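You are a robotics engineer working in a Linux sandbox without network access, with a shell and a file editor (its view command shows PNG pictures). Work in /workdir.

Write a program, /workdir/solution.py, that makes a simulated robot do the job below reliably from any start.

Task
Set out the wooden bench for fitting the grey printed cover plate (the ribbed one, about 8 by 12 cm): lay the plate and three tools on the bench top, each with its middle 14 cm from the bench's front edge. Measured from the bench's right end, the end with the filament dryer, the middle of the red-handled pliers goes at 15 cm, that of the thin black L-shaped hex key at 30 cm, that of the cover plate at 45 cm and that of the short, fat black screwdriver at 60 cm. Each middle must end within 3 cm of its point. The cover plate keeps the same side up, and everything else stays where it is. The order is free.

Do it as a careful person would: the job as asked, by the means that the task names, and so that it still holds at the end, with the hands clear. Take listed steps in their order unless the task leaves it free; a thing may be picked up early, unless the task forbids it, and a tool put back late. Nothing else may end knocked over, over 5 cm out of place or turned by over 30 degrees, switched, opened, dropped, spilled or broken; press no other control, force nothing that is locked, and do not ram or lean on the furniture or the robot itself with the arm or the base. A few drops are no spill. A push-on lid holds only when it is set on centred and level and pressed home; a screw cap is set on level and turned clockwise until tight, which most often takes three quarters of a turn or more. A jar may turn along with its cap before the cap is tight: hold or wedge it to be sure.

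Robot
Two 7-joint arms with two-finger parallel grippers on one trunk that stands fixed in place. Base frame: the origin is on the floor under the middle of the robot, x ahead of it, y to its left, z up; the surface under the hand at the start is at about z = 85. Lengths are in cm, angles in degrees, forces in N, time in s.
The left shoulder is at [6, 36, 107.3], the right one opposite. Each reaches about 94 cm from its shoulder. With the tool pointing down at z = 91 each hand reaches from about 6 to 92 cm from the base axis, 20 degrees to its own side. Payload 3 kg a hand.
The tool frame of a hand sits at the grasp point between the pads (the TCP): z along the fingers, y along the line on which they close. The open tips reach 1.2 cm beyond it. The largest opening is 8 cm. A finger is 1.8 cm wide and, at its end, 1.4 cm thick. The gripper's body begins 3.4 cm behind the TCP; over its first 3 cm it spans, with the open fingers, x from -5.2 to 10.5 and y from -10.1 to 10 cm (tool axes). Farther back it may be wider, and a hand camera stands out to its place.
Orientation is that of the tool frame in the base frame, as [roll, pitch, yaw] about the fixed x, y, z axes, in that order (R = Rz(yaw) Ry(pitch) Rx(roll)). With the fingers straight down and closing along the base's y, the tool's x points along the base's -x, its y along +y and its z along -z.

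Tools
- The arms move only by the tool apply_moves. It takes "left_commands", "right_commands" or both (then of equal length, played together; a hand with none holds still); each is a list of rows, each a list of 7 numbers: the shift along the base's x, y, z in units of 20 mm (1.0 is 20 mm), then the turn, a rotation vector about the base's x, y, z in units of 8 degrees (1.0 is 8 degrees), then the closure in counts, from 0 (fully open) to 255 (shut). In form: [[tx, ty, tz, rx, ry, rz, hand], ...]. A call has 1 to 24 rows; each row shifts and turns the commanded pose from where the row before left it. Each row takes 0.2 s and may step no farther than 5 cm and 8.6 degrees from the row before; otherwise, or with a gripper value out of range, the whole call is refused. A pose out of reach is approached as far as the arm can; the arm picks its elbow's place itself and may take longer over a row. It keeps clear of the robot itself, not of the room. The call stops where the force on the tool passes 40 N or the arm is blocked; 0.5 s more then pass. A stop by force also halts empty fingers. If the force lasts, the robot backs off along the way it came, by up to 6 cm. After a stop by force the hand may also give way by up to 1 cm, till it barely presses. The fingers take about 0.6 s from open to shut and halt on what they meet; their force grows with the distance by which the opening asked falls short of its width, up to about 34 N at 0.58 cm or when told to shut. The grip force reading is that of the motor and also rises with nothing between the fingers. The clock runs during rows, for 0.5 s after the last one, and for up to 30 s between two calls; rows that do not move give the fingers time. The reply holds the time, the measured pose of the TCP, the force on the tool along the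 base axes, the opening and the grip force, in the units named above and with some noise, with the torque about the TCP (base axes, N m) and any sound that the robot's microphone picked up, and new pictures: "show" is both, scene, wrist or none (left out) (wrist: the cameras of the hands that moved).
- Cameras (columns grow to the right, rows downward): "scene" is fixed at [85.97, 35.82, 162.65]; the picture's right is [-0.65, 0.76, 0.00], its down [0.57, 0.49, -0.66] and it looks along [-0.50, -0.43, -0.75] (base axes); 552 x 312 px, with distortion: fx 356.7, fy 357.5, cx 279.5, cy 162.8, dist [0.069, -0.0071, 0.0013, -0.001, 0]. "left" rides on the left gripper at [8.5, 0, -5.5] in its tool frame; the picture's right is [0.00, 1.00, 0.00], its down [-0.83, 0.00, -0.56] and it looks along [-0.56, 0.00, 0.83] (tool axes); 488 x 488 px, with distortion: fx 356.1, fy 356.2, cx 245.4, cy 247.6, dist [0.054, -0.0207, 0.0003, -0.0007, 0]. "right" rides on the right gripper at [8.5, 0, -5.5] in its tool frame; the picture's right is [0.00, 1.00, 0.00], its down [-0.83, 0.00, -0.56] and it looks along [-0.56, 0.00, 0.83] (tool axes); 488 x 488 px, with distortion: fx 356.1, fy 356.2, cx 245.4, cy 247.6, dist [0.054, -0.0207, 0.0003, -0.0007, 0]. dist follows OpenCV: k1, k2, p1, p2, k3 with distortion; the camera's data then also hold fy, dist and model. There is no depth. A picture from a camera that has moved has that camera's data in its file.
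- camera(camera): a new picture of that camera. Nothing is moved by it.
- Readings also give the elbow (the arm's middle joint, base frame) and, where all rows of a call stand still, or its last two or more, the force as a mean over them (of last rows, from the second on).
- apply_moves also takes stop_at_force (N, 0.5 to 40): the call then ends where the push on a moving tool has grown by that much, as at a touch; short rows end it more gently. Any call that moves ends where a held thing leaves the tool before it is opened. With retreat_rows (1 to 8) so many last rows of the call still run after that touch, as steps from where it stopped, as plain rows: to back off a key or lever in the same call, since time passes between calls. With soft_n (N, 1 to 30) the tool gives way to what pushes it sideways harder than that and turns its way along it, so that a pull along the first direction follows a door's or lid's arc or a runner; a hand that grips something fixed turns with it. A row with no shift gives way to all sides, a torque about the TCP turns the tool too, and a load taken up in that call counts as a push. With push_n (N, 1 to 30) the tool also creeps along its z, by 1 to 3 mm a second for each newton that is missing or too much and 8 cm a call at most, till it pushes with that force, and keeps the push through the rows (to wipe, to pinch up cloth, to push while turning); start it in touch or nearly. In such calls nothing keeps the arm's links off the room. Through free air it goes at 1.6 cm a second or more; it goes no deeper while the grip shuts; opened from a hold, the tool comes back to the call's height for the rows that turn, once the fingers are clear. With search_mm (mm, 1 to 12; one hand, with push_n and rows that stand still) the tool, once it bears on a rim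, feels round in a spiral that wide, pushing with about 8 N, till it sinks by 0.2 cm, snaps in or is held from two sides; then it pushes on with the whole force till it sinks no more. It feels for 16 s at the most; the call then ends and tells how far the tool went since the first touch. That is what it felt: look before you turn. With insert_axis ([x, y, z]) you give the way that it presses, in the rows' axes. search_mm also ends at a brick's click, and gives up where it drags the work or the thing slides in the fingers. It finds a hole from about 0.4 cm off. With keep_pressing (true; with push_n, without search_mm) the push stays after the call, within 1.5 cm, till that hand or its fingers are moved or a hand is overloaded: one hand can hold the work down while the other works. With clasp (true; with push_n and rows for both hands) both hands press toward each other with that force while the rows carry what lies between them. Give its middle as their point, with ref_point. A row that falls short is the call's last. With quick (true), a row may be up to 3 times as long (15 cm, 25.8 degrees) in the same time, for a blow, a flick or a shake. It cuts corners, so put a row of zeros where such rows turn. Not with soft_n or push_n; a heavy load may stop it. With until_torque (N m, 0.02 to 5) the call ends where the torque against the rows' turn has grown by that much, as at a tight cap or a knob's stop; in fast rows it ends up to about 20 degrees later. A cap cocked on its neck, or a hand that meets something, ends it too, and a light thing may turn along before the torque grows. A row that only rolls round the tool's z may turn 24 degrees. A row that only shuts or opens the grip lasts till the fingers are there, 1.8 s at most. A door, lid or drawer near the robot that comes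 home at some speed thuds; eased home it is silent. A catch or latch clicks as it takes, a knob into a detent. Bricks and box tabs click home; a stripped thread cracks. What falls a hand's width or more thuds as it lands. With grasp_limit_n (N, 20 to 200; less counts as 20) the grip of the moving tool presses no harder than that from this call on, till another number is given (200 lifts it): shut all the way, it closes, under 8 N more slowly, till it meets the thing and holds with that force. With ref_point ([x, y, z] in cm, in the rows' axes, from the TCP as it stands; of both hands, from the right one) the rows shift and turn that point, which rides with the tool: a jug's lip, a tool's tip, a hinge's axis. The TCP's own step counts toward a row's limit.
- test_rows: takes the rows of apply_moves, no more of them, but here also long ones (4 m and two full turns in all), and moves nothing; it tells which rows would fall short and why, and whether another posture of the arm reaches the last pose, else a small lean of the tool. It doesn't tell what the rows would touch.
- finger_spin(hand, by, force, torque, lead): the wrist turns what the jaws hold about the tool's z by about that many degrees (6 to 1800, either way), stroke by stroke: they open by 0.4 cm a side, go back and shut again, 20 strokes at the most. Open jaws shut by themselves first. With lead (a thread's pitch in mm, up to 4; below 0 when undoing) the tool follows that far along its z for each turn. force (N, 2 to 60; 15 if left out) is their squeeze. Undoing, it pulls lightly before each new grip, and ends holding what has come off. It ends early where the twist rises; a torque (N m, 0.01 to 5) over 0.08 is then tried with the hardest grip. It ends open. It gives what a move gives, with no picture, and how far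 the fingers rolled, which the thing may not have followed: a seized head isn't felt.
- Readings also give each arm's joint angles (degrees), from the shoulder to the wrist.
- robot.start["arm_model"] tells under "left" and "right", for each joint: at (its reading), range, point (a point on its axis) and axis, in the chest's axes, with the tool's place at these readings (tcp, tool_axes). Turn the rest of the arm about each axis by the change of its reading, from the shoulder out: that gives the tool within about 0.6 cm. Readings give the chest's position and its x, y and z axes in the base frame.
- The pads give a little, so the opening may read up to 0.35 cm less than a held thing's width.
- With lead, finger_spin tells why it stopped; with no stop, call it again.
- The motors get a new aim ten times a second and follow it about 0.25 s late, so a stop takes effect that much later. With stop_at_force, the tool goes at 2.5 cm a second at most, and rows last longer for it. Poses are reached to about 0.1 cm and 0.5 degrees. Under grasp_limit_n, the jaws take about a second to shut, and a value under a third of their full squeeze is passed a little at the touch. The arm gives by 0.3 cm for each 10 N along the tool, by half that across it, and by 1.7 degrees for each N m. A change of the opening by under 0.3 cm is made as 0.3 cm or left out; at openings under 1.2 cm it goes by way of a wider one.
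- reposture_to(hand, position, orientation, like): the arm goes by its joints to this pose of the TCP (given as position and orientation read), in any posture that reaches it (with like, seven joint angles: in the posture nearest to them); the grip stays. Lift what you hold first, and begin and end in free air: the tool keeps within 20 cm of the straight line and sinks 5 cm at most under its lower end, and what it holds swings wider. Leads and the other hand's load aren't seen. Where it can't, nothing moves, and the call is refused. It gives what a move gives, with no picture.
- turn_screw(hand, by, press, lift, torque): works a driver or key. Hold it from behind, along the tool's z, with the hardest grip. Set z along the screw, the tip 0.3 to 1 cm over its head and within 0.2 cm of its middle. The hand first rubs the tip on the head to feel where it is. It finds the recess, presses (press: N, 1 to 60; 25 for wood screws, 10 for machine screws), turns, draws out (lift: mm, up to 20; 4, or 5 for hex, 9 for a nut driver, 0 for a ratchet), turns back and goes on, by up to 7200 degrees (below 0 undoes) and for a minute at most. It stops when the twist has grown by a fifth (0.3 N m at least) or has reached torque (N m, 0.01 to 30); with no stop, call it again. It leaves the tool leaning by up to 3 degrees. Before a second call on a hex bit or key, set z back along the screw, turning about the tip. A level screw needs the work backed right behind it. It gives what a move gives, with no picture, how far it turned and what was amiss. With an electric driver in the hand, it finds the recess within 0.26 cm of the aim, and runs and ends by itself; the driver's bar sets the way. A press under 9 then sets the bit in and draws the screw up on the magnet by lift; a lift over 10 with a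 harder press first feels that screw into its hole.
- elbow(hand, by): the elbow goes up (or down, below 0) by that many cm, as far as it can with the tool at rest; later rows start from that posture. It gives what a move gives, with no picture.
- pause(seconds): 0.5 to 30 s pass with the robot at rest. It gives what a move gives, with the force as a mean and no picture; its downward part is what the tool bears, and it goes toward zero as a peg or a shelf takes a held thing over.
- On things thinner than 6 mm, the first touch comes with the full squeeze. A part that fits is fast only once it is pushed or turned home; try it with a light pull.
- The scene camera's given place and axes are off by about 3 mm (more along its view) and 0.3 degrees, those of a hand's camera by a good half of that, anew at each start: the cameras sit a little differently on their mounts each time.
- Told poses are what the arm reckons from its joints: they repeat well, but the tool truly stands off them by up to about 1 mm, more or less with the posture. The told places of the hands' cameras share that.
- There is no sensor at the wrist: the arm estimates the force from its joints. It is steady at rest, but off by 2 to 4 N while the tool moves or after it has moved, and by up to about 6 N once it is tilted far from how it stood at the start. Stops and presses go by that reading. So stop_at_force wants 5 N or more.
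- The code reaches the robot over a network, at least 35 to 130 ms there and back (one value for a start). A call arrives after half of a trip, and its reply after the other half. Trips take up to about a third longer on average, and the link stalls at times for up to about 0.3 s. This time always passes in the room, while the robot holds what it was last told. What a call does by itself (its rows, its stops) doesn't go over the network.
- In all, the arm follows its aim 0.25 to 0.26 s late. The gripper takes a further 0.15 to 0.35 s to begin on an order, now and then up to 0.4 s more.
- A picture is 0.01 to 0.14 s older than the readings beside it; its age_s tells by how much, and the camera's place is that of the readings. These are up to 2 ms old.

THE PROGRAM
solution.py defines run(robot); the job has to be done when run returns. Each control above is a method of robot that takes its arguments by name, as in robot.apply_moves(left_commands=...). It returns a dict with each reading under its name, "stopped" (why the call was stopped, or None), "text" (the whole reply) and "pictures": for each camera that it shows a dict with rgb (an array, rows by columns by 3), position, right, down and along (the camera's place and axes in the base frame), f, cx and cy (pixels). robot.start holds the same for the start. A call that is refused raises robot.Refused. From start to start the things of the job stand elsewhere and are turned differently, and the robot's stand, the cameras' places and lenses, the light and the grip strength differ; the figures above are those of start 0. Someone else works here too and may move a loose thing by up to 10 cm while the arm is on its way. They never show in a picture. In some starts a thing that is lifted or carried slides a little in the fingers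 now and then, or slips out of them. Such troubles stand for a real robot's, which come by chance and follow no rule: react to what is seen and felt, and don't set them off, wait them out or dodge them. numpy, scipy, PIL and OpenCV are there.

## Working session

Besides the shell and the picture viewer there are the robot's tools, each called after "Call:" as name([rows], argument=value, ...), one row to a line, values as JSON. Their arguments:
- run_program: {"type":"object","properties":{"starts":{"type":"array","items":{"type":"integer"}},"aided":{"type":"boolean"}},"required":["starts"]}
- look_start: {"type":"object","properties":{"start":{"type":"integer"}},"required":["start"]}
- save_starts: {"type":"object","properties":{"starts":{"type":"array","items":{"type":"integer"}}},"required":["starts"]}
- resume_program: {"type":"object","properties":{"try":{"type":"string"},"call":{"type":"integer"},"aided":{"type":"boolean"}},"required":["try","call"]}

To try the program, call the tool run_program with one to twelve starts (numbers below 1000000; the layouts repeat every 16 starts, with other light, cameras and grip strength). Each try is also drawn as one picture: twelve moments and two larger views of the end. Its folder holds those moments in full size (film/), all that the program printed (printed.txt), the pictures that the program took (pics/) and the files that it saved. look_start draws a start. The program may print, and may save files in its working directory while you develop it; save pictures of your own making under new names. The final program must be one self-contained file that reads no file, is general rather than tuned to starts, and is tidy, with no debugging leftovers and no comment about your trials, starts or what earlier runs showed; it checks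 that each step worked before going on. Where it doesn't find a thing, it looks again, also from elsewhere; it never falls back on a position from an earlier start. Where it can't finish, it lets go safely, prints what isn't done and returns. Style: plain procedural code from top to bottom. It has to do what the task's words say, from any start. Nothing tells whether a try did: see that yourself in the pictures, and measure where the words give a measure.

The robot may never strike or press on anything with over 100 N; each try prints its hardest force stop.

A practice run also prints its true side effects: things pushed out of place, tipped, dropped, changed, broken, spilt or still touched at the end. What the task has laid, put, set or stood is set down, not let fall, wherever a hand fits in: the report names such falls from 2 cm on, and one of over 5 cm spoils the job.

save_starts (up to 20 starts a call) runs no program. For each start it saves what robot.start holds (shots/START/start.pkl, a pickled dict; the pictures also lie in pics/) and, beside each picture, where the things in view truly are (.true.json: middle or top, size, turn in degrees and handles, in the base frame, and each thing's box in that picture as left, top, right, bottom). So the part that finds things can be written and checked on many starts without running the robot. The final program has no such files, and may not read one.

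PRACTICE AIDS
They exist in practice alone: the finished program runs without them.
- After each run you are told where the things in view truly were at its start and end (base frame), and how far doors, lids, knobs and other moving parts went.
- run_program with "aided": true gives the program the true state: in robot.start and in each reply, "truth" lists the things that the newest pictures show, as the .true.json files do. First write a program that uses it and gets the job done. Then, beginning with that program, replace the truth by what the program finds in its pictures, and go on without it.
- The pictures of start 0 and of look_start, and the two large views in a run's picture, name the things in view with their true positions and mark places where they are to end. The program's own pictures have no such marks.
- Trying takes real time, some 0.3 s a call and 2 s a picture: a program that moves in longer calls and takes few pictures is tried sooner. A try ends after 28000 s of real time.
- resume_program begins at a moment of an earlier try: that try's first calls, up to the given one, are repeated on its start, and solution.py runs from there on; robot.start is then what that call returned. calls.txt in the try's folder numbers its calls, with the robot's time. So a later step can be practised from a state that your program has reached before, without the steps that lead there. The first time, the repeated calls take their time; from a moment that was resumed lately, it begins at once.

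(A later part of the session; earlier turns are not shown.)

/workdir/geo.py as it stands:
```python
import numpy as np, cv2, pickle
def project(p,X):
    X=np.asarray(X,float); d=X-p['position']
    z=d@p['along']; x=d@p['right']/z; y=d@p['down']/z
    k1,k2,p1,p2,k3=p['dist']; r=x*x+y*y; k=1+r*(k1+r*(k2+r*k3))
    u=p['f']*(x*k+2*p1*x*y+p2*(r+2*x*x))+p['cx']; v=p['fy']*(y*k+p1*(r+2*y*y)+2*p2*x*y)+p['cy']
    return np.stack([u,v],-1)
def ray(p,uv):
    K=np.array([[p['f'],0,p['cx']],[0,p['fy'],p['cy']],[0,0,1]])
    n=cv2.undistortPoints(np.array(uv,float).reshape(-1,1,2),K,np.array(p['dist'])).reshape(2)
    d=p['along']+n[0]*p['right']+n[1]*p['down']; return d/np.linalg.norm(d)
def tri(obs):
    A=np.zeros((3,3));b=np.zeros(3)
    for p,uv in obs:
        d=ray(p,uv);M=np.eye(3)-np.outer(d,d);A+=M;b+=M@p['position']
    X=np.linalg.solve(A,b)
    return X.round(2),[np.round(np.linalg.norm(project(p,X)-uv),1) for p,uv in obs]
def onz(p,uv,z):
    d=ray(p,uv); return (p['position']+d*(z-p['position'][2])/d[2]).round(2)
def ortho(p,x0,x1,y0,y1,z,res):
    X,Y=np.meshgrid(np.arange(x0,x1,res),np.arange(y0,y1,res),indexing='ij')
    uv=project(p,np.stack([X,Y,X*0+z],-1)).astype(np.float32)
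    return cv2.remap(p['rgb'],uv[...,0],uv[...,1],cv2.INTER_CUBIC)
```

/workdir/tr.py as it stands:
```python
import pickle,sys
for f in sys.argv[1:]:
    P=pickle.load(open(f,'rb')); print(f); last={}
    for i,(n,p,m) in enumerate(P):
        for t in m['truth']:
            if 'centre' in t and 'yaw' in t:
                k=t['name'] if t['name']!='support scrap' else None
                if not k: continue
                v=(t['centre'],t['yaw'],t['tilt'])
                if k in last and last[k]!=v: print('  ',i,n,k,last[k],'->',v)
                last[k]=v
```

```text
truly, at the end (base frame, cm): pliers middle [76.9, -21.7, 85.8], turned -82.0 degrees; grey printed cover plate middle [85.6, -3.9, 86.0], turned 0.0 degrees; stubby screwdriver middle [74.4, 6.6, 86.6], turned -90.0 degrees; hex key middle [70.4, 26.1, 85.2], turned 0.0 degrees; dryer dial middle [89.4, -20.0, 88.7], turned to -35.0 degrees (shut -35.0, open 35.0); orange desiccant cartridge middle [82.0, -36.0, 86.5], turned -30.0 degrees; dryer start key middle [89.6, -35.0, 88.8], slid to -0.0 (shut 0.0, open 0.3); filament dryer plug middle [99.7, -4.0, 92.5], turned -90.0 degrees; sanding block middle [84.0, 6.0, 86.5], turned -5.0 degrees; dryer lid middle [105.6, -27.1, 98.2], turned to -0.0 degrees (shut 0.0, open 100.0); filament dryer middle [104.3, -27.1, 90.7], turned -90.0 degrees; filament dryer cord middle [103.2, -11.9, 85.8]; insert press plug middle [99.7, 5.5, 92.5], turned -90.0 degrees
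truly, parts that move: dryer dial turns from -35 (shut) to 35 (open) degrees: -35 at the start, -35 to -35 on the way, -35 at the end; dryer start key slides from 0 (shut) to 3 (open) mm: -0 at the start, -0 to -0 on the way, -0 at the end; brass insert of the green block slides from 0 (shut) to 6 (open) mm: 0 at the start, 0 to 0 on the way, 0 at the end; brass insert of the grey block slides from 0 (shut) to 6 (open) mm: 0 at the start, 0 to 0 on the way, 0 at the end; brass insert of the white block slides from 0 (shut) to 6 (open) mm: 0 at the start, 0 to 0 on the way, 0 at the end; insert press handle slides from 0 (shut) to 60 (open) mm: -0 at the start, -0 to -0 on the way, -0 at the end; insert press switch turns from -35 (shut) to 35 (open) degrees: -35 at the start, -35 to -35 on the way, -35 at the end; dryer lid turns from 0 (shut) to 100 (open) degrees: -0 at the start, -0 to -0 on the way, -0 at the end
right to [ 58.36 -33.   121.92] err [-0.04  0.06  0.04] 0.5 stop  F [0.9, -1.4, 2.0] gap 8.0 0.1 t 1.6
right to [ 66.79 -22.   122.49] err [-0.03 -0.16 -0.04] 0.54 stop  F [0.5, -0.2, -0.1] gap 8.0 0.0 t 4.0
left to [ 66.79  23.   122.49] err [-0.03 -0.02  0.02] 0.42 stop  F [0.2, 0.2, -1.7] gap 8.0 0.0 t 5.8
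right to [ 38. -29. 125.] err [ 0.19  0.19 -0.03] 0.3 stop  F [-0.6, -2.6, 0.1] gap 8.0 0.0 t 9.0
left to [ 63.9  26.1 105.5] err [-0.    0.   -0.01] 0.44 stop  F [0.8, -0.4, -1.2] gap 8.0 0.1 t 10.7
left to [71.4  24.55 95.  ] err [ 0.08 -0.06 -0.02] 0.14 stop  F [-0.6, 0.7, 1.0] gap 3.0 0.1 t 12.2
left to [71.4  24.55 91.  ] err [-0.09  0.03  0.1 ] 0.24 stop  F [0.1, 1.2, -0.3] gap 3.0 0.1 t 13.2
left by [ 0.  0. 12.] [71.36, 24.6, 103.07] [0.6, 0.2, -1.2] 7.96  15.1
left to [ 67.9   6.6 105.5] err [-0.02  0.01 -0.04] 0.47 stop  F [-0.1, 1.3, -1.1] gap 7.96 0.0 t 16.8
left to [74.4  9.1 95. ] err [ 0.03 -0.01  0.08] 0.59 stop  F [0.2, 0.5, -1.0] gap 5.19 0.0 t 19.9
left to [74.4  9.1 91. ] err [-0.08 -0.02 -0.06] 0.46 stop  F [-1.1, 1.2, -0.4] gap 5.19 0.1 t 21.1
left by [ 0.  0. 12.] [74.33, 9.16, 103.01] [1.1, -0.3, -2.1] 7.96  22.5
left to [ 38.  36. 125.] err [ 0.03 -0.1  -0.08] 0.17 stop  F [0.0, 0.5, -1.5] gap 7.96 0.0 t 26.0
right to [ 78.1  -3.9 105.5] err [-0.72 -0.45  0.31] 0.22 stop  F [1.2, -1.3, -0.5] gap 8.0 0.1 t 29.9
right to [83.6 -3.9 97. ] err [-0.1  -0.06 -0.06] 0.45 stop  F [0.1, -1.7, 1.9] gap 3.9 0.1 t 32.3
right by [-8.  0.  8.] [75.55, -4.01, 104.91] [0.5, -3.7, 1.5] 8.0  33.8
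right to [ 70.4 -21.7 105.5] err [-0.04  0.08  0.15] 0.17 stop  F [0.6, -1.2, 1.8] gap 8.0 0.1 t 36.3
right to [ 75.28 -21.39  96.  ] err [-0.06 -0.02  0.01] 0.16 stop  F [-1.1, -1.6, 0.4] gap 8.0 0.1 t 38.6
right by [-8.  0.  8.] [67.23, -21.41, 103.97] [0.5, -2.9, 1.5] 8.0  40.8
right to [ 70.4 -21.7 105.5] err [ 0.02 -0.05  0.  ] 0.36 stop  F [1.3, -2.5, -0.9] gap 8.0 0.1 t 43.0

start 10: the program ran to its end; ended at 36 s after 34 calls; force stops 0; side effects: none; picture: runs/008_start10/film.png
truly, at the start (base frame, cm): pliers middle [78.1, -15.0, 85.8], turned -82.0 degrees; finishing bench top top [73.0, 51.0, 85.0], turned -90.0 degrees; grey printed cover plate middle [81.9, -0.9, 86.0], turned 0.0 degrees; stubby screwdriver middle [68.9, 25.2, 86.6], turned -90.0 degrees; hex key middle [53.5, 32.6, 85.2], turned 0.0 degrees; brass insert of the green block middle [76.5, 30.0, 86.6], slid to 0.0 (shut 0.0, open 0.6); brass insert of the grey block middle [77.5, 22.0, 86.6], slid to 0.0 (shut 0.0, open 0.6); green printed block middle [76.5, 30.0, 85.7], turned -90.0 degrees; grey printed block middle [77.5, 22.0, 85.7], turned -90.0 degrees; orange desiccant cartridge middle [77.0, -31.0, 86.5], turned -30.0 degrees; brass insert of the white block middle [77.0, 38.0, 86.6], slid to 0.0 (shut 0.0, open 0.6); white printed block middle [77.0, 38.0, 85.7], turned -90.0 degrees; sanding block middle [79.0, 11.0, 86.5], turned -5.0 degrees; dryer start key middle [84.6, -30.0, 88.8], slid to -0.0 (shut 0.0, open 0.3); dryer dial middle [84.4, -15.0, 88.7], turned to -35.0 degrees (shut -35.0, open 35.0); heater lead middle [96.9, 24.5, 106.5]
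truly, at the end (base frame, cm): pliers middle [78.1, -15.0, 85.8], turned -82.0 degrees; grey printed cover plate middle [81.9, -0.9, 86.0], turned 0.0 degrees; stubby screwdriver middle [68.9, 25.2, 86.6], turned -90.0 degrees; hex key middle [53.5, 32.6, 85.2], turned 0.0 degrees; dryer dial middle [84.4, -15.0, 88.7], turned to -35.0 degrees (shut -35.0, open 35.0); orange desiccant cartridge middle [77.0, -31.0, 86.5], turned -30.0 degrees; dryer start key middle [84.6, -30.0, 88.8], slid to -0.0 (shut 0.0, open 0.3); filament dryer plug middle [94.7, 1.0, 92.5], turned -90.0 degrees; dryer lid middle [100.6, -22.1, 98.2], turned to -0.0 degrees (shut 0.0, open 100.0); filament dryer middle [99.3, -22.1, 90.7], turned -90.0 degrees; sanding block middle [79.0, 11.0, 86.5], turned -5.0 degrees; filament dryer cord middle [98.2, -6.9, 85.8]; brass insert of the grey block middle [77.5, 22.0, 86.6], slid to 0.0 (shut 0.0, open 0.6); grey printed block middle [77.5, 22.0, 85.7], turned -90.0 degrees; insert press cord middle [95.9, 13.9, 86.1]
truly, parts that move: brass insert of the green block slides from 0 (shut) to 6 (open) mm: 0 at the start, 0 to 0 on the way, 0 at the end; brass insert of the grey block slides from 0 (shut) to 6 (open) mm: 0 at the start, 0 to 0 on the way, 0 at the end; brass insert of the white block slides from 0 (shut) to 6 (open) mm: 0 at the start, 0 to 0 on the way, 0 at the end; dryer start key slides from 0 (shut) to 3 (open) mm: -0 at the start, -0 to -0 on the way, -0 at the end; dryer dial turns from -35 (shut) to 35 (open) degrees: -35 at the start, -35 to -35 on the way, -35 at the end; insert press handle slides from 0 (shut) to 60 (open) mm: -0 at the start, -0 to -0 on the way, -0 at the end; insert press switch turns from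 -35 (shut) to 35 (open) degrees: -35 at the start, -35 to -35 on the way, -35 at the end; dryer lid turns from 0 (shut) to 100 (open) degrees: -0 at the start, -0 to -0 on the way, -0 at the end
right to [ 53.78 -33.   121.92] err [-0.02  0.04 -0.01] 0.26 stop  F [-0.6, -1.7, -2.3] gap 7.99 0.1 t 1.3
right to [ 61.79 -17.   122.49] err [-0.02 -0.01  0.04] 0.28 stop  F [1.0, -1.8, -0.2] gap 7.99 0.0 t 2.9
left to [ 61.79  28.   122.49] err [ 0.02  0.   -0.05] 0.22 stop  F [0.7, 0.1, 1.6] gap 7.99 0.2 t 4.2
right to [ 38. -24. 125.] err [0.08 0.   0.01] 0.25 stop  F [0.8, -0.4, 0.0] gap 7.99 0.1 t 7.0
left to [ 47.   32.6 105.5] err [ 0.06 -0.04  0.01] 0.36 stop  F [3.2, -0.8, 1.1] gap 7.99 0.0 t 8.7
left to [54.5  31.05 95.  ] err [-0.08  0.03 -0.01] 0.37 stop  F [1.4, 2.5, 2.3] gap 2.94 0.0 t 10.1
left to [54.5  31.05 91.  ] err [ 0.08 -0.03  0.  ] 0.35 stop  F [0.7, 0.9, 2.2] gap 2.94 0.1 t 11.0
left by [ 0.  0. 12.] [54.57, 31.03, 102.97] [1.6, 1.6, -2.0] 7.99  12.2
left to [ 62.4  25.2 105.5] err [-0.02  0.11  0.01] 0.32 stop  F [2.3, 1.4, 1.1] gap 7.99 0.0 t 14.3
left to [68.9 27.7 95. ] err [ 0.   -0.08 -0.06] 0.33 stop  F [-0.1, -0.9, -0.2] gap 5.18 0.0 t 18.0
left to [68.9 27.7 91. ] err [-0.04  0.04  0.05] 0.24 stop  F [1.3, 2.6, 1.8] gap 5.18 0.1 t 18.9
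left by [ 0.  0. 12.] [68.85, 27.73, 103.05] [1.5, 2.3, -1.7] 7.99  20.1
left to [ 38.  41. 125.] err [-0.02  0.    0.01] 0.28 stop  F [1.5, -0.2, 0.2] gap 7.99 0.1 t 23.1
right to [ 74.4  -0.9 105.5] err [-0.09 -0.17  0.11] 0.36 stop  F [0.5, 0.8, -0.6] gap 7.99 0.2 t 26.8
right to [79.9 -0.9 97. ] err [-0.07  0.    0.22] 0.57 stop  F [2.2, 1.0, -1.0] gap 3.89 0.0 t 28.0
right by [-8.  0.  8.] [71.81, -0.77, 104.89] [1.2, 2.5, -1.4] 7.99  30.4
right to [ 71.6 -15.  105.5] err [-0.01 -0.07  0.04] 0.81 stop  F [0.9, 0.7, -1.3] gap 7.99 0.1 t 31.7
right to [ 76.48 -14.69  96.  ] err [0.04 0.1  0.02] 0.8 stop  F [0.9, 0.8, 0.1] gap 7.99 0.0 t 33.2
right by [-8.  0.  8.] [68.57, -14.71, 103.94] [1.8, 3.4, -1.3] 7.99  34.4
right to [ 71.6 -15.  105.5] err [-0.03 -0.01  0.  ] 0.55 stop  F [1.1, -0.8, -2.3] gap 7.99 0.0 t 35.9

start 11: the program ran to its end; ended at 39 s after 34 calls; force stops 0; side effects: none; picture: runs/008_start11/film.png
truly, at the start (base frame, cm): pliers middle [81.6, -21.6, 85.8], turned -82.0 degrees; finishing bench top top [78.0, 46.0, 85.0], turned -90.0 degrees; grey printed cover plate middle [77.4, -5.1, 86.0], turned 0.0 degrees; stubby screwdriver middle [74.9, 13.6, 86.6], turned -90.0 degrees; hex key middle [64.6, 25.5, 85.2], turned 0.0 degrees; orange desiccant cartridge middle [82.0, -36.0, 86.5], turned -30.0 degrees; brass insert of the green block middle [81.5, 25.0, 86.6], slid to 0.0 (shut 0.0, open 0.6); green printed block middle [81.5, 25.0, 85.7], turned -90.0 degrees; brass insert of the white block middle [82.0, 33.0, 86.6], slid to 0.0 (shut 0.0, open 0.6); white printed block middle [82.0, 33.0, 85.7], turned -90.0 degrees; brass insert of the grey block middle [82.5, 17.0, 86.6], slid to 0.0 (shut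 0.0, open 0.6); grey printed block middle [82.5, 17.0, 85.7], turned -90.0 degrees
truly, at the end (base frame, cm): pliers middle [81.6, -21.6, 85.8], turned -82.0 degrees; finishing bench top top [78.0, 46.0, 85.0], turned -90.0 degrees; grey printed cover plate middle [77.4, -5.1, 86.0], turned 0.0 degrees; stubby screwdriver middle [74.9, 13.6, 86.6], turned -90.0 degrees; hex key middle [64.6, 25.5, 85.2], turned 0.0 degrees; dryer dial middle [89.4, -20.0, 88.7], turned to -35.0 degrees (shut -35.0, open 35.0); orange desiccant cartridge middle [82.0, -36.0, 86.5], turned -30.0 degrees; dryer start key middle [89.6, -35.0, 88.8], slid to -0.0 (shut 0.0, open 0.3); dryer lid middle [105.6, -27.1, 98.2], turned to -0.0 degrees (shut 0.0, open 100.0); filament dryer plug middle [99.7, -4.0, 92.5], turned -90.0 degrees; filament dryer middle [104.4, -27.0, 90.7], turned -90.0 degrees; sanding block middle [84.0, 6.0, 86.5], turned -5.0 degrees; filament dryer cord middle [103.2, -11.8, 85.8]; insert press plug middle [99.7, 5.5, 92.5], turned -90.0 degrees; brass insert of the grey block middle [82.5, 17.0, 86.6], slid to 0.0 (shut 0.0, open 0.6); grey printed block middle [82.5, 17.0, 85.7], turned -90.0 degrees
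truly, parts that move: brass insert of the green block slides from 0 (shut) to 6 (open) mm: 0 at the start, 0 to 0 on the way, 0 at the end; brass insert of the white block slides from 0 (shut) to 6 (open) mm: 0 at the start, 0 to 0 on the way, 0 at the end; brass insert of the grey block slides from 0 (shut) to 6 (open) mm: 0 at the start, 0 to 0 on the way, 0 at the end; dryer dial turns from -35 (shut) to 35 (open) degrees: -35 at the start, -35 to -35 on the way, -35 at the end; dryer start key slides from 0 (shut) to 3 (open) mm: -0 at the start, -0 to -0 on the way, -0 at the end; insert press handle slides from 0 (shut) to 60 (open) mm: -0 at the start, -0 to -0 on the way, -0 at the end; insert press switch turns from -35 (shut) to 35 (open) degrees: -35 at the start, -35 to -35 on the way, -35 at the end; dryer lid turns from 0 (shut) to 100 (open) degrees: -0 at the start, -0 to -0 on the way, -0 at the end
right to [ 51.6  -33.   121.92] err [ 0.01  0.05 -0.07] 0.36 stop  F [-2.2, 4.0, 0.4] gap 8.0 0.0 t 1.2
right to [ 66.79 -22.   122.49] err [-0.02 -0.09  0.14] 0.22 stop  F [-1.1, 1.1, 2.3] gap 8.0 0.1 t 2.9
left to [ 66.79  23.   122.49] err [ 0.07  0.07 -0.09] 0.22 stop  F [0.3, 1.9, 0.7] gap 8.0 0.1 t 5.0
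right to [ 38. -29. 125.] err [ 0.    0.02 -0.05] 0.36 stop  F [1.1, 0.5, 2.2] gap 8.0 0.0 t 7.4
left to [ 58.1  25.5 105.5] err [-0.01  0.03  0.06] 0.24 stop  F [0.4, 1.5, 1.3] gap 8.0 0.1 t 9.1
left to [65.6  23.95 95.  ] err [ 0.   -0.07  0.03] 0.24 stop  F [-1.6, 0.2, 0.9] gap 2.96 0.1 t 10.6
left to [65.6  23.95 91.  ] err [ 0.03  0.02 -0.04] 0.24 stop  F [-0.5, -0.3, 0.6] gap 2.96 0.1 t 11.8
left by [ 0.  0. 12.] [65.61, 23.99, 103.03] [0.3, 1.0, 0.2] 7.96  13.3
left to [ 68.4  13.6 105.5] err [ 0.    0.06 -0.05] 0.14 stop  F [-0.2, 0.6, 0.6] gap 7.96 0.0 t 14.7
left to [74.9 16.1 95. ] err [ 0.   -0.15  0.02] 0.41 stop  F [-0.3, -0.3, 1.5] gap 5.17 0.0 t 17.9
left to [74.9 16.1 91. ] err [-0.02  0.06  0.02] 0.28 stop  F [-0.4, 1.0, 1.0] gap 5.17 0.1 t 19.0
left by [ 0.  0. 12.] [74.82, 16.19, 102.99] [0.2, 0.9, 1.9] 7.96  20.5
left to [ 38.  36. 125.] err [ 0.13 -0.07  0.02] 0.33 stop  F [0.0, 0.6, 0.1] gap 7.96 0.1 t 24.3
right to [ 69.9  -5.1 105.5] err [ 0.13 -0.13  0.02] 0.22 stop  F [-0.3, 2.2, 1.4] gap 8.0 0.0 t 28.0
right to [75.4 -5.1 97. ] err [-0.19  0.09  0.12] 0.14 stop  F [0.8, 1.8, 1.9] gap 3.95 0.0 t 29.4
right by [-8.  0.  8.] [67.39, -5.03, 104.93] [0.7, 1.4, 2.2] 7.94  31.4
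right to [ 75.1 -21.6 105.5] err [-0.07  0.07  0.06] 0.51 stop  F [-0.3, 1.9, 1.3] gap 7.94 0.1 t 33.2
right to [ 79.98 -21.29  96.  ] err [ 0.07 -0.07 -0.04] 0.6 stop  F [0.3, 0.4, 0.4] gap 7.94 0.1 t 34.7
right by [-8.  0.  8.] [71.94, -21.3, 103.93] [2.3, 2.6, 0.0] 7.94  36.2
right to [ 75.1 -21.6 105.5] err [ 0.03 -0.08  0.01] 0.3 stop  F [-0.3, 0.0, 1.0] gap 7.94 0.1 t 38.5

start 20: the program ran to its end; ended at 36 s after 34 calls; force stops 0; side effects: none; picture: runs/008_start20/film.png
truly, at the start (base frame, cm): pliers middle [61.5, -21.7, 85.8], turned -82.0 degrees; finishing bench top top [58.0, 46.0, 85.0], turned -90.0 degrees; grey printed cover plate middle [61.7, -6.1, 86.0], turned 0.0 degrees; stubby screwdriver middle [55.4, 20.7, 86.6], turned -90.0 degrees; hex key middle [50.8, 35.8, 85.2], turned 0.0 degrees; brass insert of the grey block middle [62.5, 17.0, 86.6], slid to 0.0 (shut 0.0, open 0.6); brass insert of the green block middle [61.5, 25.0, 86.6], slid to 0.0 (shut 0.0, open 0.6); grey printed block middle [62.5, 17.0, 85.7], turned -90.0 degrees; green printed block middle [61.5, 25.0, 85.7], turned -90.0 degrees; dryer dial middle [69.4, -20.0, 88.7], turned to -35.0 degrees (shut -35.0, open 35.0); heater lead middle [81.9, 19.5, 106.5]; sanding block middle [64.0, 6.0, 86.5], turned -5.0 degrees; brass insert of the white block middle [62.0, 33.0, 86.6], slid to 0.0 (shut 0.0, open 0.6); orange desiccant cartridge middle [62.0, -36.0, 86.5], turned -30.0 degrees; white printed block middle [62.0, 33.0, 85.7], turned -90.0 degrees; insert press handle middle [82.2, 27.4, 104.9], slid to -0.0 (shut 0.0, open 6.0)
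truly, at the end (base frame, cm): pliers middle [61.5, -21.7, 85.8], turned -82.0 degrees; finishing bench top top [58.0, 46.0, 85.0], turned -90.0 degrees; grey printed cover plate middle [61.7, -6.1, 86.0], turned 0.0 degrees; stubby screwdriver middle [55.4, 20.7, 86.6], turned -90.0 degrees; hex key middle [50.8, 35.8, 85.2], turned 0.0 degrees; dryer dial middle [69.4, -20.0, 88.7], turned to -35.0 degrees (shut -35.0, open 35.0); orange desiccant cartridge middle [62.0, -36.0, 86.5], turned -30.0 degrees; dryer start key middle [69.6, -35.0, 88.8], slid to -0.0 (shut 0.0, open 0.3); dryer lid middle [85.6, -27.1, 98.2], turned to -0.0 degrees (shut 0.0, open 100.0); filament dryer plug middle [79.7, -4.0, 92.5], turned -90.0 degrees; filament dryer middle [84.3, -27.0, 90.7], turned -90.0 degrees; sanding block middle [64.0, 6.0, 86.5], turned -5.0 degrees; filament dryer cord middle [83.2, -11.9, 85.8]; insert press plug middle [79.7, 5.5, 92.5], turned -90.0 degrees; grey printed block middle [62.5, 17.0, 85.7], turned -90.0 degrees; insert press cord middle [80.9, 8.9, 86.1]
truly, parts that move: brass insert of the grey block slides from 0 (shut) to 6 (open) mm: 0 at the start, 0 to 0 on the way, 0 at the end; brass insert of the green block slides from 0 (shut) to 6 (open) mm: 0 at the start, 0 to 0 on the way, 0 at the end; dryer dial turns from -35 (shut) to 35 (open) degrees: -35 at the start, -35 to -35 on the way, -35 at the end; brass insert of the white block slides from 0 (shut) to 6 (open) mm: 0 at the start, 0 to 0 on the way, 0 at the end; insert press handle slides from 0 (shut) to 60 (open) mm: -0 at the start, -0 to -0 on the way, -0 at the end; insert press switch turns from -35 (shut) to 35 (open) degrees: -35 at the start, -35 to -35 on the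 way, -35 at the end; dryer start key slides from 0 (shut) to 3 (open) mm: -0 at the start, -0 to -0 on the way, -0 at the end; dryer lid turns from 0 (shut) to 100 (open) degrees: -0 at the start, -0 to -0 on the way, -0 at the end
right to [ 47.34 -33.   121.92] err [-0.09  0.1   0.02] 0.44 stop  F [0.8, -1.5, 0.1] gap 7.99 0.2 t 1.8
right to [ 46.79 -22.   122.49] err [ 0.02 -0.04  0.02] 0.69 stop  F [0.2, -2.7, -1.0] gap 7.99 0.0 t 3.2
left to [ 46.79  23.   122.49] err [ 0.02  0.   -0.03] 0.22 stop  F [0.5, 0.1, 0.6] gap 7.99 0.0 t 4.8
right to [ 38. -29. 125.] err [ 0.   -0.05 -0.08] 0.46 stop  F [1.8, 0.0, -0.5] gap 7.99 0.0 t 6.1
left to [ 44.3  35.8 105.5] err [-0.14  0.03  0.04] 0.46 stop  F [0.4, -0.1, 0.7] gap 7.99 0.0 t 8.1
left to [51.8  34.25 95.  ] err [ 0.04 -0.03  0.  ] 0.37 stop  F [0.0, -0.3, 0.7] gap 2.93 0.0 t 10.2
left to [51.8  34.25 91.  ] err [0.   0.03 0.01] 0.54 stop  F [0.3, -0.3, 0.7] gap 2.93 0.1 t 11.4
left by [ 0.  0. 12.] [51.78, 34.31, 103.03] [0.6, -0.9, -0.2] 7.97  13.2
left to [ 48.9  20.7 105.5] err [-0.02 -0.07 -0.04] 0.62 stop  F [0.7, 1.0, 0.4] gap 7.97 0.1 t 14.6
left to [55.4 23.2 95. ] err [0.03 0.   0.06] 0.41 stop  F [-0.4, -0.6, 1.1] gap 5.17 0.0 t 17.8
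left to [55.4 23.2 91. ] err [-0.07 -0.06 -0.06] 0.22 stop  F [0.7, -0.9, -1.1] gap 5.17 0.0 t 19.2
left by [ 0.  0. 12.] [55.32, 23.26, 102.98] [0.9, 0.2, -1.1] 7.97  20.5
left to [ 38.  36. 125.] err [ 0.   -0.07 -0.05] 0.59 stop  F [1.2, -0.1, 0.6] gap 7.97 0.0 t 23.6
right to [ 54.2  -6.1 105.5] err [0.01 0.02 0.01] 0.1 stop  F [0.3, -1.9, -1.0] gap 7.99 0.1 t 26.0
right to [59.7 -6.1 97. ] err [0.02 0.02 0.01] 0.36 stop  F [1.3, -0.3, -1.0] gap 3.92 0.0 t 27.8
right by [-8.  0.  8.] [51.67, -6.1, 105.02] [1.3, -0.6, -0.6] 7.96  29.9
right to [ 55.  -21.7 105.5] err [-0.04 -0.07 -0.06] 0.41 stop  F [1.6, -2.1, -0.7] gap 7.96 0.2 t 31.4
right to [ 59.88 -21.39  96.  ] err [ 0.08 -0.02  0.02] 0.28 stop  F [2.1, -0.1, -1.4] gap 7.96 0.0 t 33.1
right by [-8.  0.  8.] [51.94, -21.38, 103.99] [1.3, 0.8, 0.0] 7.96  34.4
right to [ 55.  -21.7 105.5] err [-0.03 -0.01  0.05] 0.22 stop  F [0.0, 0.6, -0.9] gap 7.96 0.0 t 35.9

start 22: the program ran to its end; ended at 38 s after 34 calls; force stops 0; side effects: none; picture: runs/008_start22/film.png
truly, at the start (base frame, cm): pliers middle [75.9, -19.0, 85.8], turned -82.0 degrees; finishing bench top top [73.0, 46.0, 85.0], turned -90.0 degrees; grey printed cover plate middle [81.2, -4.0, 86.0], turned 0.0 degrees; stubby screwdriver middle [67.2, 24.5, 86.6], turned -90.0 degrees; hex key middle [54.4, 35.1, 85.2], turned 0.0 degrees; orange desiccant cartridge middle [77.0, -36.0, 86.5], turned -30.0 degrees; dryer dial middle [84.4, -20.0, 88.7], turned to -35.0 degrees (shut -35.0, open 35.0); dryer start key middle [84.6, -35.0, 88.8], slid to -0.0 (shut 0.0, open 0.3); brass insert of the green block middle [76.5, 25.0, 86.6], slid to 0.0 (shut 0.0, open 0.6); brass insert of the white block middle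 [77.0, 33.0, 86.6], slid to 0.0 (shut 0.0, open 0.6); green printed block middle [76.5, 25.0, 85.7], turned -90.0 degrees; white printed block middle [77.0, 33.0, 85.7], turned -90.0 degrees; brass insert of the grey block middle [77.5, 17.0, 86.6], slid to 0.0 (shut 0.0, open 0.6); grey printed block middle [77.5, 17.0, 85.7], turned -90.0 degrees; support scrap middle [74.5, 47.3, 86.0], turned -97.0 degrees; yellow scrap tray middle [77.5, 46.5, 87.0], turned 0.0 degrees
truly, at the end (base frame, cm): pliers middle [75.9, -19.0, 85.8], turned -82.0 degrees; grey printed cover plate middle [81.2, -4.0, 86.0], turned 0.0 degrees; stubby screwdriver middle [67.2, 24.5, 86.6], turned -90.0 degrees; hex key middle [54.4, 35.1, 85.2], turned 0.0 degrees; dryer dial middle [84.4, -20.0, 88.7], turned to -35.0 degrees (shut -35.0, open 35.0); orange desiccant cartridge middle [77.0, -36.0, 86.5], turned -30.0 degrees; dryer start key middle [84.6, -35.0, 88.8], slid to -0.0 (shut 0.0, open 0.3); filament dryer plug middle [94.7, -4.0, 92.5], turned -90.0 degrees; sanding block middle [79.0, 6.0, 86.5], turned -5.0 degrees; dryer lid middle [100.6, -27.1, 98.2], turned to -0.0 degrees (shut 0.0, open 100.0); filament dryer middle [99.3, -27.1, 90.7], turned -90.0 degrees; filament dryer cord middle [98.2, -11.9, 85.8]; insert press plug middle [94.7, 5.5, 92.5], turned -90.0 degrees; grey printed block middle [77.5, 17.0, 85.7], turned -90.0 degrees; insert press cord middle [95.9, 8.9, 86.1]
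truly, parts that move: dryer dial turns from -35 (shut) to 35 (open) degrees: -35 at the start, -35 to -35 on the way, -35 at the end; dryer start key slides from 0 (shut) to 3 (open) mm: -0 at the start, -0 to -0 on the way, -0 at the end; brass insert of the green block slides from 0 (shut) to 6 (open) mm: 0 at the start, 0 to 0 on the way, 0 at the end; brass insert of the white block slides from 0 (shut) to 6 (open) mm: 0 at the start, 0 to 0 on the way, 0 at the end; brass insert of the grey block slides from 0 (shut) to 6 (open) mm: 0 at the start, 0 to 0 on the way, 0 at the end; insert press handle slides from 0 (shut) to 60 (open) mm: -0 at the start, -0 to -0 on the way, -0 at the end; insert press switch turns from -35 (shut) to 35 (open) degrees: -35 at the start, -35 to -35 on the way, -35 at the end; dryer lid turns from 0 (shut) to 100 (open) degrees: -0 at the start, -0 to -0 on the way, -0 at the end
right to [ 54.99 -33.   121.92] err [-0.01  0.03  0.07] 0.36 stop  F [-0.1, -0.8, -1.1] gap 8.0 0.1 t 1.4
right to [ 61.79 -22.   122.49] err [ 0.   -0.08 -0.04] 0.47 stop  F [1.8, 0.0, -1.4] gap 8.0 0.0 t 3.8
left to [ 61.79  23.   122.49] err [-0.02 -0.04  0.  ] 0.26 stop  F [-0.5, -0.2, 1.1] gap 8.0 0.1 t 5.5
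right to [ 38. -29. 125.] err [ 0.09  0.11 -0.03] 0.33 stop  F [0.1, 0.5, -1.8] gap 8.0 0.1 t 8.4
left to [ 47.9  35.1 105.5] err [-0.02  0.09 -0.04] 0.25 stop  F [1.8, 1.2, 2.7] gap 8.0 0.0 t 10.4
left to [55.4  33.55 95.  ] err [-0.02 -0.08  0.06] 0.1 stop  F [0.0, 0.4, 1.0] gap 2.95 0.2 t 12.0
left to [55.4  33.55 91.  ] err [ 0.09  0.03 -0.05] 0.0 stop  F [-1.2, -0.4, 0.9] gap 2.95 0.0 t 13.2
left by [ 0.  0. 12.] [55.46, 33.6, 102.95] [-1.3, -0.4, 0.8] 8.0  15.0
left to [ 60.7  24.5 105.5] err [ 0.   -0.08  0.03] 0.28 stop  F [0.1, -0.5, 0.5] gap 8.0 0.1 t 16.2
left to [67.2 27.  95. ] err [-0.02 -0.03  0.  ] 0.33 stop  F [0.7, -1.0, 1.0] gap 5.2 0.2 t 19.4
left to [67.2 27.  91. ] err [0.01 0.06 0.  ] 0.41 stop  F [0.4, -1.8, 2.0] gap 5.2 0.0 t 20.6
left by [ 0.  0. 12.] [67.21, 27.02, 103.01] [0.3, -1.8, 1.4] 8.0  21.9
left to [ 38.  36. 125.] err [ 0.    0.05 -0.13] 0.44 stop  F [-0.5, 0.7, 1.5] gap 8.0 0.0 t 24.9
right to [ 73.7  -4.  105.5] err [-0.04 -0.02  0.04] 0.44 stop  F [-0.8, -1.8, -0.4] gap 8.0 0.0 t 28.0
right to [79.2 -4.  97. ] err [ 0.    0.02 -0.06] 0.28 stop  F [1.2, 0.0, -1.4] gap 3.95 0.0 t 29.8
right by [-8.  0.  8.] [71.26, -4.05, 104.99] [0.5, 0.1, -1.2] 7.95  31.4
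right to [ 69.4 -19.  105.5] err [-0.04  0.06 -0.04] 0.32 stop  F [0.4, 1.5, -1.2] gap 7.95 0.1 t 32.8
right to [ 74.28 -18.69  96.  ] err [0.09 0.   0.04] 0.26 stop  F [0.5, -0.8, -0.9] gap 7.95 0.0 t 34.4
right by [-8.  0.  8.] [66.3, -18.74, 104.07] [0.5, -0.5, -2.4] 7.95  35.9
right to [ 69.4 -19.  105.5] err [-0.02 -0.01  0.05] 0.25 stop  F [-0.4, 1.2, -0.6] gap 7.95 0.1 t 37.4

start 29: the program ran to its end; ended at 38 s after 34 calls; force stops 0; side effects: none; picture: runs/008_start29/film.png
truly, at the start (base frame, cm): pliers middle [76.8, -30.2, 85.8], turned -82.0 degrees; finishing bench top top [73.0, 36.0, 85.0], turned -90.0 degrees; grey printed cover plate middle [72.9, -15.7, 86.0], turned 0.0 degrees; stubby screwdriver middle [66.0, 10.7, 86.6], turned -90.0 degrees; hex key middle [63.3, 26.5, 85.2], turned 0.0 degrees; brass insert of the white block middle [77.0, 23.0, 86.6], slid to 0.0 (shut 0.0, open 0.6); brass insert of the green block middle [76.5, 15.0, 86.6], slid to 0.0 (shut 0.0, open 0.6); white printed block middle [77.0, 23.0, 85.7], turned -90.0 degrees; green printed block middle [76.5, 15.0, 85.7], turned -90.0 degrees; support scrap middle [74.5, 37.3, 86.0], turned -97.0 degrees; brass insert of the grey block middle [77.5, 7.0, 86.6], slid to 0.0 (shut 0.0, open 0.6); yellow scrap tray middle [77.5, 36.5, 87.0], turned 0.0 degrees; support scrap middle [77.5, 36.5, 86.0], turned -88.0 degrees; insert press handle middle [97.2, 17.4, 104.9], slid to -0.0 (shut 0.0, open 6.0); grey printed block middle [77.5, 7.0, 85.7], turned -90.0 degrees; support scrap middle [80.5, 35.7, 86.0], turned -79.0 degrees
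truly, at the end (base frame, cm): pliers middle [76.8, -30.2, 85.8], turned -82.0 degrees; grey printed cover plate middle [72.9, -15.7, 86.0], turned 0.0 degrees; stubby screwdriver middle [66.0, 10.7, 86.6], turned -90.0 degrees; hex key middle [63.3, 26.5, 85.2], turned 0.0 degrees; dryer dial middle [84.4, -30.0, 88.7], turned to -35.0 degrees (shut -35.0, open 35.0); orange desiccant cartridge middle [77.0, -46.0, 86.5], turned -30.0 degrees; dryer start key middle [84.6, -45.0, 88.8], slid to -0.0 (shut 0.0, open 0.3); filament dryer plug middle [94.7, -14.0, 92.5], turned -90.0 degrees; dryer lid middle [100.6, -37.1, 98.2], turned to -0.0 degrees (shut 0.0, open 100.0); sanding block middle [79.0, -4.0, 86.5], turned -5.0 degrees; filament dryer middle [99.3, -37.1, 90.7], turned -90.0 degrees; filament dryer cord middle [98.2, -21.9, 85.8]; insert press plug middle [94.7, -4.5, 92.5], turned -90.0 degrees; brass insert of the grey block middle [77.5, 7.0, 86.6], slid to 0.0 (shut 0.0, open 0.6); grey printed block middle [77.5, 7.0, 85.7], turned -90.0 degrees; insert press cord middle [95.9, -1.1, 86.1]
truly, parts that move: brass insert of the white block slides from 0 (shut) to 6 (open) mm: 0 at the start, 0 to 0 on the way, 0 at the end; brass insert of the green block slides from 0 (shut) to 6 (open) mm: 0 at the start, 0 to 0 on the way, 0 at the end; brass insert of the grey block slides from 0 (shut) to 6 (open) mm: 0 at the start, 0 to 0 on the way, 0 at the end; insert press handle slides from 0 (shut) to 60 (open) mm: -0 at the start, -0 to -0 on the way, -0 at the end; dryer dial turns from -35 (shut) to 35 (open) degrees: -35 at the start, -35 to -35 on the way, -35 at the end; dryer start key slides from 0 (shut) to 3 (open) mm: -0 at the start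, -0 to -0 on the way, -0 at the end; insert press switch turns from -35 (shut) to 35 (open) degrees: -35 at the start, -35 to -35 on the way, -35 at the end; dryer lid turns from 0 (shut) to 100 (open) degrees: -0 at the start, -0 to -0 on the way, -0 at the end
right to [ 44.58 -33.   121.92] err [ 0.03 -0.02 -0.02] 0.32 stop  F [0.7, -0.4, 0.1] gap 7.99 0.0 t 1.4
right to [ 61.79 -32.   122.49] err [-0.05 -0.06  0.02] 0.32 stop  F [2.2, 1.2, 0.7] gap 7.99 0.1 t 3.8
left to [ 61.79  13.   122.49] err [-0.04  0.03 -0.01] 0.36 stop  F [1.2, -0.3, 1.3] gap 7.99 0.0 t 5.5
right to [ 38. -39. 125.] err [ 0.15  0.14 -0.1 ] 0.22 stop  F [1.7, 0.2, 0.5] gap 7.99 0.0 t 8.3
left to [ 56.8  26.5 105.5] err [ 0.05 -0.02 -0.06] 0.3 stop  F [-0.4, -0.5, 1.7] gap 7.99 0.0 t 10.3
left to [64.3  24.95 95.  ] err [ 0.03  0.   -0.01] 0.33 stop  F [-1.4, -0.5, 1.7] gap 3.0 0.0 t 11.8
left to [64.3  24.95 91.  ] err [-0.09  0.01  0.06] 0.42 stop  F [-1.3, -2.4, 1.6] gap 3.0 0.0 t 12.7
left by [ 0.  0. 12.] [64.2, 24.92, 103.01] [-0.8, -0.3, 0.3] 7.96  14.5
left to [ 59.5  10.7 105.5] err [0.02 0.02 0.02] 0.25 stop  F [1.3, -0.2, 0.7] gap 7.96 0.1 t 15.9
left to [66.  13.2 95. ] err [ 0.04 -0.03 -0.06] 0.28 stop  F [-0.9, -1.5, 2.1] gap 5.14 0.0 t 19.1
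left to [66.  13.2 91. ] err [-0.05  0.14 -0.02] 0.17 stop  F [-0.6, -0.2, 1.3] gap 5.14 0.2 t 20.2
left by [ 0.  0. 12.] [65.94, 13.27, 102.98] [-0.8, -0.4, -0.1] 7.96  21.4
left to [ 38.  26. 125.] err [ 0.02 -0.04 -0.05] 0.22 stop  F [1.1, -0.8, 0.7] gap 7.96 0.0 t 24.4
right to [ 65.4 -15.7 105.5] err [-0.01 -0.02  0.02] 0.24 stop  F [1.2, 1.7, -0.6] gap 7.99 0.1 t 28.2
right to [ 70.9 -15.7  97. ] err [-0.01  0.    0.05] 0.42 stop  F [2.0, 2.1, 2.3] gap 3.89 0.1 t 29.6
right by [-8.  0.  8.] [62.86, -15.68, 105.08] [1.5, 0.9, 0.3] 7.96  31.4
right to [ 70.3 -30.2 105.5] err [0.01 0.02 0.  ] 0.22 stop  F [0.5, 1.2, 0.6] gap 7.96 0.1 t 33.2
right to [ 75.18 -29.89  96.  ] err [-0.05 -0.03  0.07] 0.32 stop  F [1.1, 1.9, 1.6] gap 7.96 0.1 t 34.7
right by [-8.  0.  8.] [67.18, -29.92, 103.97] [-0.6, -1.0, 1.4] 7.96  36.2
right to [ 70.3 -30.2 105.5] err [-0.02 -0.04 -0.01] 0.42 stop  F [0.2, -0.4, 1.9] gap 7.96 0.1 t 37.6
```

```bash
cd /workdir; python tr.py runs/008_*/P.pkl; cat > feat0.py <<'EOF'
import pickle,glob,numpy as np,cv2,sys
from geo import *
rows=[]
for f in sorted(glob.glob('runs/00[78]_*/P.pkl'))[int(sys.argv[1]):int(sys.argv[2])]:
    P=pickle.load(open(f,'rb'))
    n,p,m=P[2]
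    rgb=p['rgb'].astype(np.float32)
    L=np.log(cv2.GaussianBlur(rgb,(0,0),0.8)+6)
    warm=L[...,0]-L[...,2]; red=L[...,0]-L[...,1]
    sel=(warm>0.35)&(red<0.6*warm+.05)&(red>0)
    w0,r0=np.median(warm[sel]),np.median(red[sel])
    g=L[...,1]
    hp=cv2.GaussianBlur(g,(0,0),.6)-cv2.GaussianBlur(g,(0,0),2)
    e=cv2.medianBlur(np.clip(np.abs(hp)*1500,0,255).astype(np.uint8),15)
    print(f,round(w0,2),round(r0,2),np.median(rgb[sel],0),np.median(e[sel]))
    v=lambda a,lo,hi: cv2.applyColorMap(np.clip((a-lo)/(hi-lo)*255,0,255).astype(np.uint8),cv2.COLORMAP_TURBO)
    rows.append(np.hstack([p['rgb'][...,::-1],v(warm/w0,-.2,1.5),v(red-r0,-.4,.4),v(e/np.median(e[sel]),0,6)])[130:400])
cv2.imwrite('viz/f.png',np.vstack(rows))
EOF
python feat0.py 0 11
```

```text
runs/008_start1/P.pkl
   5 low hex key hex key ([62.2, 33.7, 85.2], 0.0, 0) -> ([60.0, 34.6, 85.2], -1.0, 0)
   6 close stubby screwdriver hex key ([60.0, 34.6, 85.2], -1.0, 0) -> ([57.4, 35.7, 85.2], -2.0, 0)
runs/008_start10/P.pkl
runs/008_start11/P.pkl
runs/008_start2/P.pkl
runs/008_start20/P.pkl
runs/008_start22/P.pkl
runs/008_start29/P.pkl
runs/008_start8/P.pkl
runs/007_start3/P.pkl 0.62 0.24 [97. 74. 48.] 9.0
runs/007_start5/P.pkl 0.59 0.21 [122.  96.  63.] 9.0
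runs/007_start7/P.pkl 0.59 0.24 [97. 75. 51.] 12.0
runs/008_start1/P.pkl 0.62 0.23 [92. 71. 45.] 10.0
runs/008_start10/P.pkl 0.7 0.29 [192. 140.  91.] 10.0
runs/008_start11/P.pkl 0.64 0.28 [96. 71. 47.] 10.0
runs/008_start2/P.pkl 0.65 0.25 [110.  83.  53.] 10.0
runs/008_start20/P.pkl 0.69 0.25 [94. 71. 43.] 10.0
runs/008_start22/P.pkl 0.69 0.26 [105.  79.  49.] 11.0
runs/008_start29/P.pkl 0.66 0.26 [108.  81.  52.] 10.0
runs/008_start8/P.pkl 0.64 0.26 [98. 74. 48.] 9.0
```

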